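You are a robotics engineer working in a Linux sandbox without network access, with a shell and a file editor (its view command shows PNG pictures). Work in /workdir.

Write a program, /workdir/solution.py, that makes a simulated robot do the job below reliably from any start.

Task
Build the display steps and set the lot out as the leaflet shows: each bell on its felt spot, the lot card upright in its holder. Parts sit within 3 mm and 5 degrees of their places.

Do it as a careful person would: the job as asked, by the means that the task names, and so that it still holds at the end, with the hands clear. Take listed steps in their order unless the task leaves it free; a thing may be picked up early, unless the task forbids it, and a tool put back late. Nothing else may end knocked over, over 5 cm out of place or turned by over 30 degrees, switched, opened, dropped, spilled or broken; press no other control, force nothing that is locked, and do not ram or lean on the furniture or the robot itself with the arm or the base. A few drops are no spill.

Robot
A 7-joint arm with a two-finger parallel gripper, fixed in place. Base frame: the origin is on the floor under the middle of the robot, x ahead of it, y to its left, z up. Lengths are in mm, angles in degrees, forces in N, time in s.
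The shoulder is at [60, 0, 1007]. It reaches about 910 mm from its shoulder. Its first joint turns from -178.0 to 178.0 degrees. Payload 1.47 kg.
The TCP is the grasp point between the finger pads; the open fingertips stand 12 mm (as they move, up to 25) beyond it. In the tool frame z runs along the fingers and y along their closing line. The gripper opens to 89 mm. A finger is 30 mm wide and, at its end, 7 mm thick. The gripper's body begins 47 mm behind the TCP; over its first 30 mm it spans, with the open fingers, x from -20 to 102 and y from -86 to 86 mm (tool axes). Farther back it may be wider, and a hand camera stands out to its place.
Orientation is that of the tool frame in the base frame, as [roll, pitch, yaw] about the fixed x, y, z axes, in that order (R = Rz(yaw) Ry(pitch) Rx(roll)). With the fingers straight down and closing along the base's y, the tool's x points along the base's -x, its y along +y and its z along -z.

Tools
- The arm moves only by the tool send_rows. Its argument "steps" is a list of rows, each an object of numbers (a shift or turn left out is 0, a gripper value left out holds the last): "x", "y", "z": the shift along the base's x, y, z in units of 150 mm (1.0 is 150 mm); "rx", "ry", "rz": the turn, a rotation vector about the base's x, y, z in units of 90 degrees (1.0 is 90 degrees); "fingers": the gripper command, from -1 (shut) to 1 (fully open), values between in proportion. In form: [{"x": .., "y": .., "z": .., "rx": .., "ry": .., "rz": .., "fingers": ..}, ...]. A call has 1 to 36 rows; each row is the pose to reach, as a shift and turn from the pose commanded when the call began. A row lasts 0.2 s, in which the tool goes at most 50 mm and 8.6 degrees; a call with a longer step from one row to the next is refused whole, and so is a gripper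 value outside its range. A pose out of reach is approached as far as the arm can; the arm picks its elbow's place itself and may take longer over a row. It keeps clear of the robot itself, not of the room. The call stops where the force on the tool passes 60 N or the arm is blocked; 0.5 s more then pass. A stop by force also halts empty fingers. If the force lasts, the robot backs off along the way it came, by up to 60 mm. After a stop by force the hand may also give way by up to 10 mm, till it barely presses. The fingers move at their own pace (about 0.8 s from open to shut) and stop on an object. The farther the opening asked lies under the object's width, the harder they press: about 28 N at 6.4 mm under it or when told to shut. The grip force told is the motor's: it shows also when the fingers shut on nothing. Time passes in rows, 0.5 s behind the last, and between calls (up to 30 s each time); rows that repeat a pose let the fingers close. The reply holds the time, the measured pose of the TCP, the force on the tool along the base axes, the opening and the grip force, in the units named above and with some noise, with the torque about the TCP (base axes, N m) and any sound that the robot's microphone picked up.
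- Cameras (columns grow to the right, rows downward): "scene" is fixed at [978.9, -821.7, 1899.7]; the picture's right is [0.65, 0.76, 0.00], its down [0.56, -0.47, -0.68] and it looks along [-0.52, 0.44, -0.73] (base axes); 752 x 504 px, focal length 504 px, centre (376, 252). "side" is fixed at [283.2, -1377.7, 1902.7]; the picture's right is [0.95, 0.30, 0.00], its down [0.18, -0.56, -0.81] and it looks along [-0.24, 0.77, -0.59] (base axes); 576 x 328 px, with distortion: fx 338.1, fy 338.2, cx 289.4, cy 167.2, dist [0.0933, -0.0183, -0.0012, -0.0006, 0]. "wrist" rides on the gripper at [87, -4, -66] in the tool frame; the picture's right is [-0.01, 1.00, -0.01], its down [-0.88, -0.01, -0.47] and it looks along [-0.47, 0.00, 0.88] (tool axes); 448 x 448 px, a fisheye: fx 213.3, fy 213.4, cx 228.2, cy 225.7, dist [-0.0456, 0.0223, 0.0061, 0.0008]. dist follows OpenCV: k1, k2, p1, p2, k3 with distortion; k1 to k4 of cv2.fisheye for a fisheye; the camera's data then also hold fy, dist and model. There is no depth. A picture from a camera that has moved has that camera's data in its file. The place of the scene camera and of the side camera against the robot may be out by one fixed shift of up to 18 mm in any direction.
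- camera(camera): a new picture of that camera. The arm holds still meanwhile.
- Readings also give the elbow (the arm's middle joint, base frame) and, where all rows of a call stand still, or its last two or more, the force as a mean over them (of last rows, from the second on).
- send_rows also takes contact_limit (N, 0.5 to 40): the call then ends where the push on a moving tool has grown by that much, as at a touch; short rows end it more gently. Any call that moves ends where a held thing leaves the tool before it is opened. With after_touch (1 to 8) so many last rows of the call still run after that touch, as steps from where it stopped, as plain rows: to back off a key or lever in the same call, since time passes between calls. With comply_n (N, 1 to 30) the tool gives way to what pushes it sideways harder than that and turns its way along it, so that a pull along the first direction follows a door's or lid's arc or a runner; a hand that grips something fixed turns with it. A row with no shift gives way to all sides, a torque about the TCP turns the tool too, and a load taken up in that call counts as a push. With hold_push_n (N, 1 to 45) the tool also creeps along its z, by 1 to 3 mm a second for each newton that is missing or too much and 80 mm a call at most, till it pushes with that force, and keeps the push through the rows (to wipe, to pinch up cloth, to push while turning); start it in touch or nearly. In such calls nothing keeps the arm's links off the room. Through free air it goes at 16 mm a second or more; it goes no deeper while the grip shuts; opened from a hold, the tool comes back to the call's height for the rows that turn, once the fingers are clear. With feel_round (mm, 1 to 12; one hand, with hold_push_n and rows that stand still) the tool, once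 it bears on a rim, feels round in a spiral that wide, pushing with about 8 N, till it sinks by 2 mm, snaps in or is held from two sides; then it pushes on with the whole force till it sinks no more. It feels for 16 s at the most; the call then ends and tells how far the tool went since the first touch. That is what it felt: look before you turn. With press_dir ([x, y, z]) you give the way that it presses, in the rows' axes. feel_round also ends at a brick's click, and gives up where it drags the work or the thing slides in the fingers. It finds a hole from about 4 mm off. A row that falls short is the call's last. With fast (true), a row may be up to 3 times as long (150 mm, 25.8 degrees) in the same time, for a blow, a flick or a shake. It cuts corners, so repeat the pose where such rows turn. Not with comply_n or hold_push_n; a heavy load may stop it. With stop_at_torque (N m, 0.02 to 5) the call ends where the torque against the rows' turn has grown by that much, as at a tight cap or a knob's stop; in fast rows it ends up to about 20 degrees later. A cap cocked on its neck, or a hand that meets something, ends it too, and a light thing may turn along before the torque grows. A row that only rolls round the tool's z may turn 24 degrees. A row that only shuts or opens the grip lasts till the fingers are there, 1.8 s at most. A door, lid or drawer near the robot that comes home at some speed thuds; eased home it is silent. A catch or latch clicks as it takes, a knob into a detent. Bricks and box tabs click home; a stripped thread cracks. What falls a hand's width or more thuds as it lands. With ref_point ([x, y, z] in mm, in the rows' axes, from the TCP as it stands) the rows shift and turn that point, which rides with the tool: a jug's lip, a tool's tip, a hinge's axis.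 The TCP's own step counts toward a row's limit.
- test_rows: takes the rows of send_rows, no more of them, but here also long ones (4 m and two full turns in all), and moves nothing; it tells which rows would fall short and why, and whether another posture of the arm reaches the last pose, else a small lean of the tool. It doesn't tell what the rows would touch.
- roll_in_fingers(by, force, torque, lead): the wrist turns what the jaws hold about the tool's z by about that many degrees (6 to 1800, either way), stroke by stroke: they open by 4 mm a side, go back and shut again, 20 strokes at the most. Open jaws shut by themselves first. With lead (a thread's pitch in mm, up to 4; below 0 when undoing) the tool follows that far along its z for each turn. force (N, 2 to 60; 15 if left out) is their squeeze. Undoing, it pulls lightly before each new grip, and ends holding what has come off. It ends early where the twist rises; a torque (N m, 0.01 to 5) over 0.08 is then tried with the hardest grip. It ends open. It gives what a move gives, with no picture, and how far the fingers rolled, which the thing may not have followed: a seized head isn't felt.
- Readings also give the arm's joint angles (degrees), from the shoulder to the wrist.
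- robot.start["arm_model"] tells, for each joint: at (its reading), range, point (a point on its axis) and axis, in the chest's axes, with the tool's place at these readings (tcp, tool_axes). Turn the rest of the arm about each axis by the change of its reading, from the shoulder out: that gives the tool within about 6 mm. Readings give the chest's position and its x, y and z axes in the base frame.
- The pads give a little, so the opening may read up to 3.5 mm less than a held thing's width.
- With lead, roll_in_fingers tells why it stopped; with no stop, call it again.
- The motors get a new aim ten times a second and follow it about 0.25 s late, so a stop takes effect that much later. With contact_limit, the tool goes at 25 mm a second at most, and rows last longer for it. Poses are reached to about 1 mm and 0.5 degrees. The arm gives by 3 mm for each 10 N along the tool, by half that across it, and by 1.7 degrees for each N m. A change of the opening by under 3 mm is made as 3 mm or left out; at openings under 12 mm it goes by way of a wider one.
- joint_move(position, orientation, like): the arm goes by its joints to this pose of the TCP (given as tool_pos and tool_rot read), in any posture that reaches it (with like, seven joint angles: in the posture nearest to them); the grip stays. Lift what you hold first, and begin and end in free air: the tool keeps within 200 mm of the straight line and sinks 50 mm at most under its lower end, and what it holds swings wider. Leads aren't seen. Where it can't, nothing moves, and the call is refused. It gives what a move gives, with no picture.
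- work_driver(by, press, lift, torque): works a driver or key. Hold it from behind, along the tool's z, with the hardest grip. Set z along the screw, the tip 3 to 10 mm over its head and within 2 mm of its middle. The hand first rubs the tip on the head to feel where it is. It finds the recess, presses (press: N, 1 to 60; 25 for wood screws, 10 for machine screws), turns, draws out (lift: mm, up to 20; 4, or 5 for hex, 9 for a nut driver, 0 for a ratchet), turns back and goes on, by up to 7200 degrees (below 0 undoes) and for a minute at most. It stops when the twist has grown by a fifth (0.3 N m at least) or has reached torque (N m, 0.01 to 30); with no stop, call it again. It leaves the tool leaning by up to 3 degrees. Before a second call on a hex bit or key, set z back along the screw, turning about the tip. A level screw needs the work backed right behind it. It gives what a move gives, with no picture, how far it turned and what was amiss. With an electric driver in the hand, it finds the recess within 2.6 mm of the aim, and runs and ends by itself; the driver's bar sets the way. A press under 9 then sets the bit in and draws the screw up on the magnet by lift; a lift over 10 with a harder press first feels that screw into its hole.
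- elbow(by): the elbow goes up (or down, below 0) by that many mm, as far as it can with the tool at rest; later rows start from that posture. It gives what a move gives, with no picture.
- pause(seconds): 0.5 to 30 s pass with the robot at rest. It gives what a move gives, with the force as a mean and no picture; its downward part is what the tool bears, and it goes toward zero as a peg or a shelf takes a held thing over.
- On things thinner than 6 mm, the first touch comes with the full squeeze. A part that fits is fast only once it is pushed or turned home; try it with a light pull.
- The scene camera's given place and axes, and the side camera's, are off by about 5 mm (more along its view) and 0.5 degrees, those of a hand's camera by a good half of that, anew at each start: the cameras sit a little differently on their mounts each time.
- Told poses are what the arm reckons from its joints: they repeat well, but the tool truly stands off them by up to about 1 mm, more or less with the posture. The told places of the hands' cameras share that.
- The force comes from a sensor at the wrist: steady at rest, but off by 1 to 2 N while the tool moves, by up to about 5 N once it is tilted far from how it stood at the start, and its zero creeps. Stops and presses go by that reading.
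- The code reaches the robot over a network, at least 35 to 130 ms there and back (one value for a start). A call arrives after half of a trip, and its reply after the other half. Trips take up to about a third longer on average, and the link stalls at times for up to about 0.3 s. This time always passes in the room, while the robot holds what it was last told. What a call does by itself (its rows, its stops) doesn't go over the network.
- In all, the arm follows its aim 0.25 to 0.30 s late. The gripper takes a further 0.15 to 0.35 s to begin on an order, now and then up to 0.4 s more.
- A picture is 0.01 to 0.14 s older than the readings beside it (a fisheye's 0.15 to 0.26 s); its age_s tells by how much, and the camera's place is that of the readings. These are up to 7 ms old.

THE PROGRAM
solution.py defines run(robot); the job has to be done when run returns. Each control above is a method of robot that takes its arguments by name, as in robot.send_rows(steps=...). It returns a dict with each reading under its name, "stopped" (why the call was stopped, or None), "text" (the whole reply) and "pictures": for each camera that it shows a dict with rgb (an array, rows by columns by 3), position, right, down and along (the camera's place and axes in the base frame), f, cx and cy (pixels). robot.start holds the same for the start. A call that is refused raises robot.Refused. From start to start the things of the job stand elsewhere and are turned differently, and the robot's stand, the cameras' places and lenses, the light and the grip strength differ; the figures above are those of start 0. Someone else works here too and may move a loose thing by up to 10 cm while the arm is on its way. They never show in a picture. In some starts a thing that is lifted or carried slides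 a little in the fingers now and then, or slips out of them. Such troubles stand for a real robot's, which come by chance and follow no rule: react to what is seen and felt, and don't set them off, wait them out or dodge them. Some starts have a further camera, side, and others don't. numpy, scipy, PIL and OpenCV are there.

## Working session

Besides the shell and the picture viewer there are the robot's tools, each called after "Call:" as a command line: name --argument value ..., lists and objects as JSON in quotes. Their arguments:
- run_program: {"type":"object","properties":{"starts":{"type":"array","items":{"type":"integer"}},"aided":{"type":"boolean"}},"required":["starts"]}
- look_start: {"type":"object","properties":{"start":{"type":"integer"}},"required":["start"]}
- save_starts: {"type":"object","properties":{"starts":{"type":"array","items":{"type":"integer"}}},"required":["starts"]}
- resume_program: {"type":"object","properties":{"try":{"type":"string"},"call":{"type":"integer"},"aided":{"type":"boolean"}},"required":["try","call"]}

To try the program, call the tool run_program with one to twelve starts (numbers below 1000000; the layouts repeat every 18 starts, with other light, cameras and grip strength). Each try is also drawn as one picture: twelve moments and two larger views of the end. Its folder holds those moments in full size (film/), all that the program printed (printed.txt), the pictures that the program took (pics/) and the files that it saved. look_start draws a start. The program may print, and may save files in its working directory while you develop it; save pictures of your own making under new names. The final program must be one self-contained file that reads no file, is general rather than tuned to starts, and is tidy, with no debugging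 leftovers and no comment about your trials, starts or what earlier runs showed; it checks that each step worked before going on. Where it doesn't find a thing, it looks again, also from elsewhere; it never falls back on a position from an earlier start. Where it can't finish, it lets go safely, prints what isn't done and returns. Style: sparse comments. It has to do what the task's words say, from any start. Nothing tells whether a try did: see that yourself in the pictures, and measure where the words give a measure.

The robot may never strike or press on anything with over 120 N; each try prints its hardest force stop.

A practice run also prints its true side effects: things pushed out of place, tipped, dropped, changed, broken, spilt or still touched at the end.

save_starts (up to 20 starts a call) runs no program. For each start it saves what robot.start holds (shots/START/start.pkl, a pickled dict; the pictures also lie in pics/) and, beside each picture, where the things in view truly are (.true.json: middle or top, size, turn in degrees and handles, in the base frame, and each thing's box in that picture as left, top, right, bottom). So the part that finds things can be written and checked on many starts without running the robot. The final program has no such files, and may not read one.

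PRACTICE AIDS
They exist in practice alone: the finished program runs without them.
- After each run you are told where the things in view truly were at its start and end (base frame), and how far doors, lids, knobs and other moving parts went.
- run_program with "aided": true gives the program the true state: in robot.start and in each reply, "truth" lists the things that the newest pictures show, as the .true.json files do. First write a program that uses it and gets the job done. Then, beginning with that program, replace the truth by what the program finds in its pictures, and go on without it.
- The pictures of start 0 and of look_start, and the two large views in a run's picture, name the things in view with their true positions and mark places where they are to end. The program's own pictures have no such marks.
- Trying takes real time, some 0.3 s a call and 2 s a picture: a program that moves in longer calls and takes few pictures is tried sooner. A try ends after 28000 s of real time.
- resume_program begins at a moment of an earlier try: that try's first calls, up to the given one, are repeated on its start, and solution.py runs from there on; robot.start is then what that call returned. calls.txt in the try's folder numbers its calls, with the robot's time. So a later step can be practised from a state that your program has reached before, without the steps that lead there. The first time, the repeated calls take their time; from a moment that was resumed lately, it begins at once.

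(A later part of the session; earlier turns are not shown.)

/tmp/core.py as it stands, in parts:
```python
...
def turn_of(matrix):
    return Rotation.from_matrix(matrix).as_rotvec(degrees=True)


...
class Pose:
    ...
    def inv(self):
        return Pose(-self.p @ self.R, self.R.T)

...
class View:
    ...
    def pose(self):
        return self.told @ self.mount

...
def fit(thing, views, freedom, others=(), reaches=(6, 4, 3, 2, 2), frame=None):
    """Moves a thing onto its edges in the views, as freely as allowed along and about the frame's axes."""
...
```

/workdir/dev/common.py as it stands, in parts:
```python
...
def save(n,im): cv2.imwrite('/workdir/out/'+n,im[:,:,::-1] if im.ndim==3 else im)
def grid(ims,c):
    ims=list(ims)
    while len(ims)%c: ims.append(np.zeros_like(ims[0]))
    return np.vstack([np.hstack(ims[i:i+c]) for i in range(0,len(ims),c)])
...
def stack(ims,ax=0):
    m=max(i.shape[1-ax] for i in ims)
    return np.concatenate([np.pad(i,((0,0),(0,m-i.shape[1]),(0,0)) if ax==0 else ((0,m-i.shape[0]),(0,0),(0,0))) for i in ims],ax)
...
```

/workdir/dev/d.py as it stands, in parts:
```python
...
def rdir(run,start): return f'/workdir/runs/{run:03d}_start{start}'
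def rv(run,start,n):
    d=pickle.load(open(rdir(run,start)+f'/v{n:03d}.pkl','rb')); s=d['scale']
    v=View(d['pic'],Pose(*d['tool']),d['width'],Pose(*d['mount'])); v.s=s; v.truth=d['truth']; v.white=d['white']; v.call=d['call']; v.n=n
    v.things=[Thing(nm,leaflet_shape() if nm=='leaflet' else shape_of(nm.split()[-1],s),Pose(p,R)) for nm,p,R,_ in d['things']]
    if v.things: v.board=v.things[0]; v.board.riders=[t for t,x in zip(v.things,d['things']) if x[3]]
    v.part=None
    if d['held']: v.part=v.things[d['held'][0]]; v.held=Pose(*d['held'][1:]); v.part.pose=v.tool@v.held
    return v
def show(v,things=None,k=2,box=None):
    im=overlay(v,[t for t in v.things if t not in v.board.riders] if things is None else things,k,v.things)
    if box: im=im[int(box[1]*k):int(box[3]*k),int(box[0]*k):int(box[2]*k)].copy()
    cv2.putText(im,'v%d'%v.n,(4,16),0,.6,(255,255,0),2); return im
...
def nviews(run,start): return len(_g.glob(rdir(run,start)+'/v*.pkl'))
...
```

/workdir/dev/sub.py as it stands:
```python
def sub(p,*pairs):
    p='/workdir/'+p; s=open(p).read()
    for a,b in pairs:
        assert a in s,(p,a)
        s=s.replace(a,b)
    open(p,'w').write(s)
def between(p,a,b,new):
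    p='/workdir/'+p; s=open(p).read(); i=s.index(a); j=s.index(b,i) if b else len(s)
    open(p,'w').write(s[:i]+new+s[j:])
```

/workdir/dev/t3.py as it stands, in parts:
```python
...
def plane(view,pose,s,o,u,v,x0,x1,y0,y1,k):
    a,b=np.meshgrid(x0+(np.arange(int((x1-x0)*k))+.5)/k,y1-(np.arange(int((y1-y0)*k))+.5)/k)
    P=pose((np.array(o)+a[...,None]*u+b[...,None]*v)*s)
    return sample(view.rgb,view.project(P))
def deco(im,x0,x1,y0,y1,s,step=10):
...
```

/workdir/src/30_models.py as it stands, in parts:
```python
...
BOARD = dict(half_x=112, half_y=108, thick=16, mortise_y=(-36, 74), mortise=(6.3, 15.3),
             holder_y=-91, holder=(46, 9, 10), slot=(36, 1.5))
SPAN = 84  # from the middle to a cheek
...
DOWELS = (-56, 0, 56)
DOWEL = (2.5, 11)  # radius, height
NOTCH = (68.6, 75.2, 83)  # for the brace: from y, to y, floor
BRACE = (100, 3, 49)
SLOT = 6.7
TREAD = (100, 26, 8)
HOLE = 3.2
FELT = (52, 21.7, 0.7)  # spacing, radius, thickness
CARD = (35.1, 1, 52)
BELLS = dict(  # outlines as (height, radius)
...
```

```bash
cd /workdir/dev; python3 - <<'E'
from sub import *
sub('src/30_models.py',('holder_y=-91, holder=(46, 9, 10), slot=(36, 1.5)','holder_y=-91.2, holder=(46, 9, 10), slot=(36, 1.7)'),
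('DOWEL = (2.5, 11)','DOWEL = (2.7, 10)'),('(68.6, 75.2, 83)','(68.5, 75.5, 83)'),('BRACE = (100, 3, 49)','BRACE = (100, 3, 48.5)'),('SLOT = 6.7','SLOT = 6.8'),
('TREAD = (100, 26, 8)','TREAD = (100, 26, 9)'),('HOLE = 3.2','HOLE = 3.9'),('(52, 21.7, 0.7)','(52, 21.7, 0.4)'),('CARD = (35.1, 1, 52)','CARD = (34.7, 1, 52)'))
E
cat > t16.py <<'E'
from d import *
import sys
run=9
for i in (0,1,2,3,7,8,10,13):
    prev=None;o=[]
    for n in range(nviews(run,i)):
        d=pickle.load(open(rdir(run,i)+f'/v{n:03d}.pkl','rb'))
        if not d['held']: prev=None; continue
        if d['things'][d['held'][0]][0].split()[-1] not in sys.argv[1:]: continue
        v=rv(run,i,n); p=v.part
        if prev is None:
            p.pose.p[2]=v.board.pose.p[2]-(2 if p.kind=='tread' else 10)*v.s
            fit(p,[rv(run,i,n-2),rv(run,i,n-1)],(30,30,.1,0,0,20),v.things); prev=v.tool.inv@p.pose; o.append('\n%d %-5s'%(i,p.kind)); k=0
        p.pose=v.tool@prev; k+=1
        s=fit(p,[v],(3,.5,3,.1,2,.3),v.things,(10,8,6,4,3,2,2),v.tool); c=v.tool.inv@p.pose@prev.inv
        if k!=3: o.append('%.2f(%4.1f %4.1f %4.1f; %4.1f)'%(s,*c.p,turn_of(c.R)[1]))
    print(*o,end='')
E
python3 t16.py cheek brace card
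```

```text
0 cheek 0.75( 0.1  0.3  0.3; -0.3) 0.78(-0.1 -0.2  0.0; -0.3) 0.85(-0.2  0.0  0.4; -0.2) 
0 cheek 0.80(-0.3  0.4  0.2; -0.2) 0.80(-0.5  0.3  0.6; -0.1) 0.79(-0.4  0.2  0.4; -0.2) 
0 brace 0.87( 0.9  0.6 -0.0; -0.6) 0.89( 0.5  0.5 -0.0; -0.5) 0.82( 0.8  0.4  1.2; -0.3)
1 cheek 0.70(-0.2  0.2  0.2; -0.1) 0.72(-0.7 -0.0  0.6; -0.5) 0.85(-1.9  0.3  2.0;  2.7) 
1 cheek 0.74(-0.2  0.7  0.6; -0.2) 0.73(-0.6  1.0  1.1; -0.3) 0.75( 0.3  0.8  1.1; -0.4) 
1 brace 0.85( 0.1  0.0 -0.3; -0.2) 0.91( 1.1  0.0 -0.7; -0.4) 0.84( 0.2  0.2 -0.2; -0.1)
2 cheek 0.81(-0.6  0.1  0.5;  0.0) 0.76(-0.6  0.3  0.5; -0.0) 0.81(-0.4  0.2  0.5;  0.1) 
2 cheek 0.78(-1.3 -0.6  1.6; -0.1) 0.78(-0.6 -0.3  1.0; -0.2) 0.81(-1.4 -0.1  1.6; -0.0) 
2 brace 0.86( 0.0 -0.4  0.6; -0.5) 0.88( 0.2 -0.4  0.1; -0.2) 0.84(-0.3 -0.4 -0.3;  0.1) 
2 card  0.94( 0.2 -0.4  0.6; -0.3) 0.72(-0.3 -0.5  0.5; -0.6) 0.90( 0.4 -0.2  0.6;  0.5)
3 cheek 0.77(-0.0  0.1  0.1; -0.2) 0.77(-0.5  0.6  0.5; -0.2) 0.76( 0.1  0.6  0.2; -0.1) 
3 cheek 0.78( 0.0 -0.6  0.6; -0.1) 0.80(-0.2 -0.6  0.8; -0.0) 0.82(-0.4 -1.1  0.6; -0.2) 
3 brace 0.95(-0.0 -0.4  0.7; -0.2) 0.79( 0.2  0.1  0.3; -0.6) 0.93( 0.1  0.0  0.0; -0.6)
7 cheek 0.74( 0.4 -0.0 -0.5; -0.1) 0.74(-0.4  0.1  0.5; -0.3) 0.83( 0.7  0.0 -0.3; -0.1) 
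7 cheek 0.77(-0.1  0.2  0.4;  0.0) 0.70(-0.1  0.1  0.2; -0.1) 0.89( 0.5 -0.1 -0.4; -0.2) 
7 brace 0.74( 2.2 -0.4  2.1; -1.6) 0.71( 2.9 -0.6  2.4; -2.6) 0.78( 2.2 -0.9  4.5; -2.4) 
7 card  0.79( 1.4 -0.4 -0.6;  0.6) 0.57(-0.7  1.0  0.9; -0.5) 0.80( 2.3 -0.6 -0.1;  0.6)
8 cheek 0.68(-0.3 -1.2  0.6; -0.3) 0.74(-0.6 -1.9  1.1; -0.3) 0.84(-0.1 -1.6  0.9; -0.4) 
8 cheek 0.67(-1.0 -0.8  1.4; -0.3) 0.78(-0.7 -0.9  0.5; -0.3) 0.80(-0.5 -0.5  5.1; -0.1) 
8 brace 0.67( 1.6 -0.7  4.7; -1.9) 0.43(-2.6 -0.5  0.2;  6.8) 0.81( 0.8 -1.0  5.8; -1.9) 
8 card  0.87(-0.2 -0.7  1.3;  0.0) 0.67( 0.4 -0.3  0.7;  0.1) 0.91( 0.3 -0.6  1.2; -0.9)
10 cheek 0.78(-0.5  0.3  0.8; -0.2) 0.75(-0.4 -0.2  0.9; -0.4) 0.70(-0.4  0.3  0.9; -0.2) 
10 cheek 0.82(-0.3 -0.0  0.5; -0.1) 0.77(-0.5  0.1  0.3;  0.1) 0.82(-0.6  0.3  0.2;  0.1) 
10 brace 0.93( 0.1  0.1  0.7; -0.8) 0.85( 0.6  0.0  1.5; -1.3) 0.91( 0.2  0.1  0.8; -1.1)
13 cheek 0.73(-0.0 -0.2  0.3; -0.1) 0.69(-0.2 -0.1  0.8;  0.0) 0.75(-0.5 -0.4  0.9; -0.2) 
13 cheek 0.73(-0.2  0.2  0.6; -0.0) 0.74(-0.2  0.2  0.6; -0.1) 0.75(-1.6 -0.1  2.3;  1.9) 
13 brace 0.93( 0.3  0.0 -0.1; -0.3) 0.79( 0.6 -0.3 -0.5; -0.6) 0.88( 0.6 -0.4 -0.1; -0.6)
```

```bash
cd /workdir/dev; python3 - <<'E'
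from d import *
ims=[]
for i,n in ((7,34),(7,37),(8,34),(8,35),(8,37),(10,37)):
    v=rv(9,i,n); p=v.part; fit(p,[v],(3,.5,.1,.1,.02,.3),v.things,(10,8,6,4,3,2,2),v.tool)
    ims.append(show(v,[p],k=3,box=(190,50,265,370)))
save('a.png',stack(ims,1))
E
```

```text
(no output)
```

View /workdir/out/a.png

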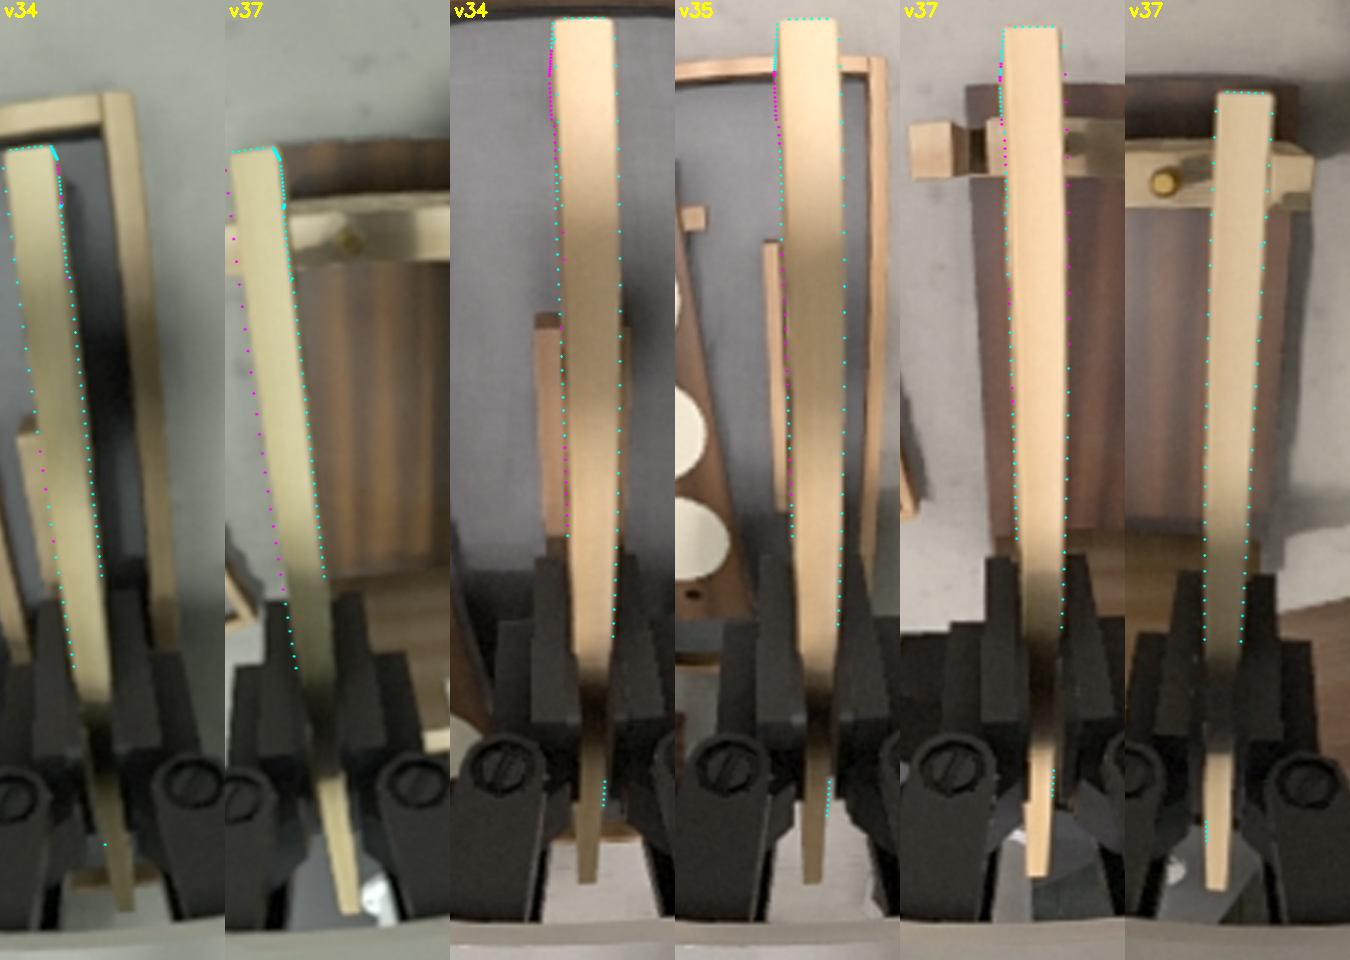

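```bash
cd /workdir/dev; grep -n "contact_limit" ../runs/009_start8/replies.txt | awk -F: '$1>170 && $1<262' | cut -c1-150 | head -7; python3 - <<'E'
from d import *
from t3 import plane,deco
ims=[]
for i in (0,1,3,7,8,13):
    for n in range(38,48):
        v=rv(9,i,n)
        if 50<v.width<62 and not v.part: break
    v=rv(9,i,n+1)
    t=min([t for t in v.things if t.kind=='tread'],key=lambda t:np.linalg.norm(t.pose.p-v.tool.p))
    ims.append(deco(plane(v,t.pose,v.s,Z*4,X,Y,0,130,-60,60,4),0,130,-60,60,4,20))
save('a.png',grid(ims,3))
E
python3 t16.py tread | awk '{print $1,$2,$(NF-4),$(NF-3),$(NF-2),$(NF-1),$NF}' | tr '\n' '|'; echo;  python3 t16.py knob enamel tall > /tmp/b.txt; grep -E "^(1|8|13) " /tmp/b.txt
```

```text
174:174 send_rows {'contact_limit': 6} time_s: 232.9 | tool_pos: [294.1, 380.9, 774.1] | tool_rot: [-179.9, -0.1, 133.1] | contact_force: [-0.2, -0.1,
184:184 send_rows {'contact_limit': 6} time_s: 243.0 | tool_pos: [348.3, 431.0, 771.6] | tool_rot: [-180.0, -0.1, 135.8] | contact_force: [0.0, 0.0, 0
200:200 send_rows {'contact_limit': 6} time_s: 260.7 | tool_pos: [535.7, 131.4, 802.1] | tool_rot: [180.0, 0.0, 35.8] | contact_force: [-0.1, -0.1, 0.
217:217 send_rows {'contact_limit': 6} time_s: 277.1 | tool_pos: [413.9, 470.0, 771.8] | tool_rot: [179.9, -0.1, 138.0] | contact_force: [0.2, 0.0, -0
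233:233 send_rows {'contact_limit': 6} time_s: 294.8 | tool_pos: [503.3, 177.5, 835.8] | tool_rot: [180.0, 0.0, 35.8] | contact_force: [-0.2, -0.1, 0.
260:260 send_rows {'contact_limit': 6} time_s: 322.2 | tool_pos: [295.4, 381.2, 772.3] | tool_rot: [179.9, 0.1, 133.2] | contact_force: [0.6, 0.6, 2.0

1 tall  0.71( 1.5  0.4 -0.7; -0.6) 0.71( 1.8  0.5 -0.6; -0.6) 0.71( 1.8  0.2 -1.3; -0.6) 
1 tall  0.89(-0.5 -0.1  1.3;  0.3) 0.84( 0.4 -0.2  0.3; -0.3) 0.81( 0.4 -0.3  0.6; -0.1) 
1 tall  0.88(-0.4  0.2  0.3;  0.3) 0.93( 0.1  0.2 -0.4;  0.2) 0.92(-0.1  0.1 -0.0;  0.5) 
1 enamel 0.84(-0.2  0.2 -0.2; -1.0) 0.73(-0.0  0.3  0.2; -0.9) 0.75( 0.1  0.0 -0.2; -0.8) 
1 enamel 0.79( 1.0 -0.2 -0.8;  0.5) 0.72( 1.7  0.4 -1.4; -0.4) 0.72( 0.4 -0.0 -0.7;  0.9) 
1 enamel 0.87(-0.6 -0.0  0.5; -1.7) 0.78( 0.6  0.1  0.0;  0.2) 0.58(-0.9  0.3  0.2; -0.8) 
1 knob  0.89( 0.4  0.2  0.1; -0.1) 0.83(-0.4  0.2  0.3;  0.1) 0.83(-0.1 -0.0 -0.1;  0.5) 
1 knob  0.67( 0.8  0.3 -0.3; -0.3) 0.81( 0.5  0.3 -0.6;  0.1) 0.81( 0.4  0.1 -0.5;  0.3) 
1 knob  0.76( 0.1  0.1 -2.3;  1.7) 0.88( 0.1 -0.0 -0.3;  0.2) 0.81(-0.1 -0.3 -0.1;  0.3)
8 tall  0.57( 0.5 -0.6 -0.2; -0.1) 0.82( 1.2 -0.5 -1.1; -0.4) 0.64(-0.7 -0.5 -4.0;  2.1) 
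8 tall  0.84(-0.6 -0.6  0.4;  0.3) 0.78( 0.1 -0.5 -0.3; -0.0) 0.68(-0.3 -0.7  0.6;  0.1) 
8 tall  0.87(-0.0 -0.4  0.5;  0.1) 0.82( 0.0 -0.3  0.2; -0.1) 0.65(-0.3 -0.7  0.2;  0.1) 
8 enamel 0.86(-1.4 -0.7  1.0; -1.0) 0.63( 1.3  0.1  3.4; -2.1) 0.73(-0.7 -0.7  0.7; -1.2) 
8 enamel 0.77(-0.9 -0.4  0.2;  0.3) 0.79(-0.5 -0.3  0.1;  0.7) 0.81(-0.6 -0.5 -0.1;  0.7) 
8 enamel 0.75( 0.0 -0.6  0.2; -1.4) 0.76( 0.6 -1.0 -0.0;  0.8) 0.72(-0.2 -0.4  0.5; -1.5) 
8 knob  0.89( 1.0 -0.8 -0.4; -0.3) 0.86( 0.3 -0.8 -0.2; -0.1) 0.82( 0.7 -0.8 -0.4;  0.1) 
8 knob  0.52(-0.2 -0.3 -0.1;  0.4) 0.85( 0.2 -0.1 -0.9;  0.1) 0.83(-0.1 -0.5 -0.8;  0.2) 
8 knob  0.88( 0.5 -0.5  0.0;  0.0) 0.90( 0.2 -0.5 -0.2;  0.1) 0.79( 0.4 -0.7 -0.2;  0.2)
13 tall  0.72( 0.3  0.0 -0.6;  0.6) 0.73( 0.5 -0.3 -0.3;  0.6) 0.72( 2.4 -0.3 -1.5;  3.0) 
13 tall  0.85( 0.1 -0.2 -0.8;  0.4) 0.80( 0.4  0.1 -0.9;  0.5) 0.65( 0.6  0.1 -1.3;  0.6) 
13 tall  0.91( 0.1  0.2 -0.6;  0.3) 0.84( 1.4 -0.1 -1.2; -0.1) 0.58( 1.7  0.1 -1.4; -0.1) 
13 enamel 0.84(-0.8  0.5  0.3; -0.8) 0.72( 1.0  1.0 -1.3; -0.2) 0.63( 0.9 -0.1 -1.1;  0.2) 
13 enamel 0.73(-0.4  0.3 -0.2; -0.0) 0.93( 0.8  0.2 -1.0;  0.4) 0.78( 1.2  0.2 -1.4;  0.9) 
13 enamel 0.75(-0.4 -0.3 -0.1; -1.0) 0.77( 1.4 -0.0 -1.3;  0.4) 0.73( 1.6 -0.2  3.0; -1.5) 
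13 knob  0.88(-0.1  0.1 -0.3;  0.3) 0.58(-1.2  0.4  2.8; -2.4) 0.66(-1.0  0.6  2.8; -2.1) 
13 knob  0.63( 0.2 -0.1 -0.6;  0.0) 0.70(-0.1 -0.3 -0.3;  0.4) 0.64( 0.2 -0.4 -0.7;  0.6) 
13 knob  0.88( 0.3  0.1 -0.0; -0.2) 0.90( 0.5  0.2  0.1; -0.1) 0.88( 0.1  0.2 -0.3;  0.7)awk: cmd. line:1: (FILENAME=- FNR=1) fatal: attempt to access field -4
```

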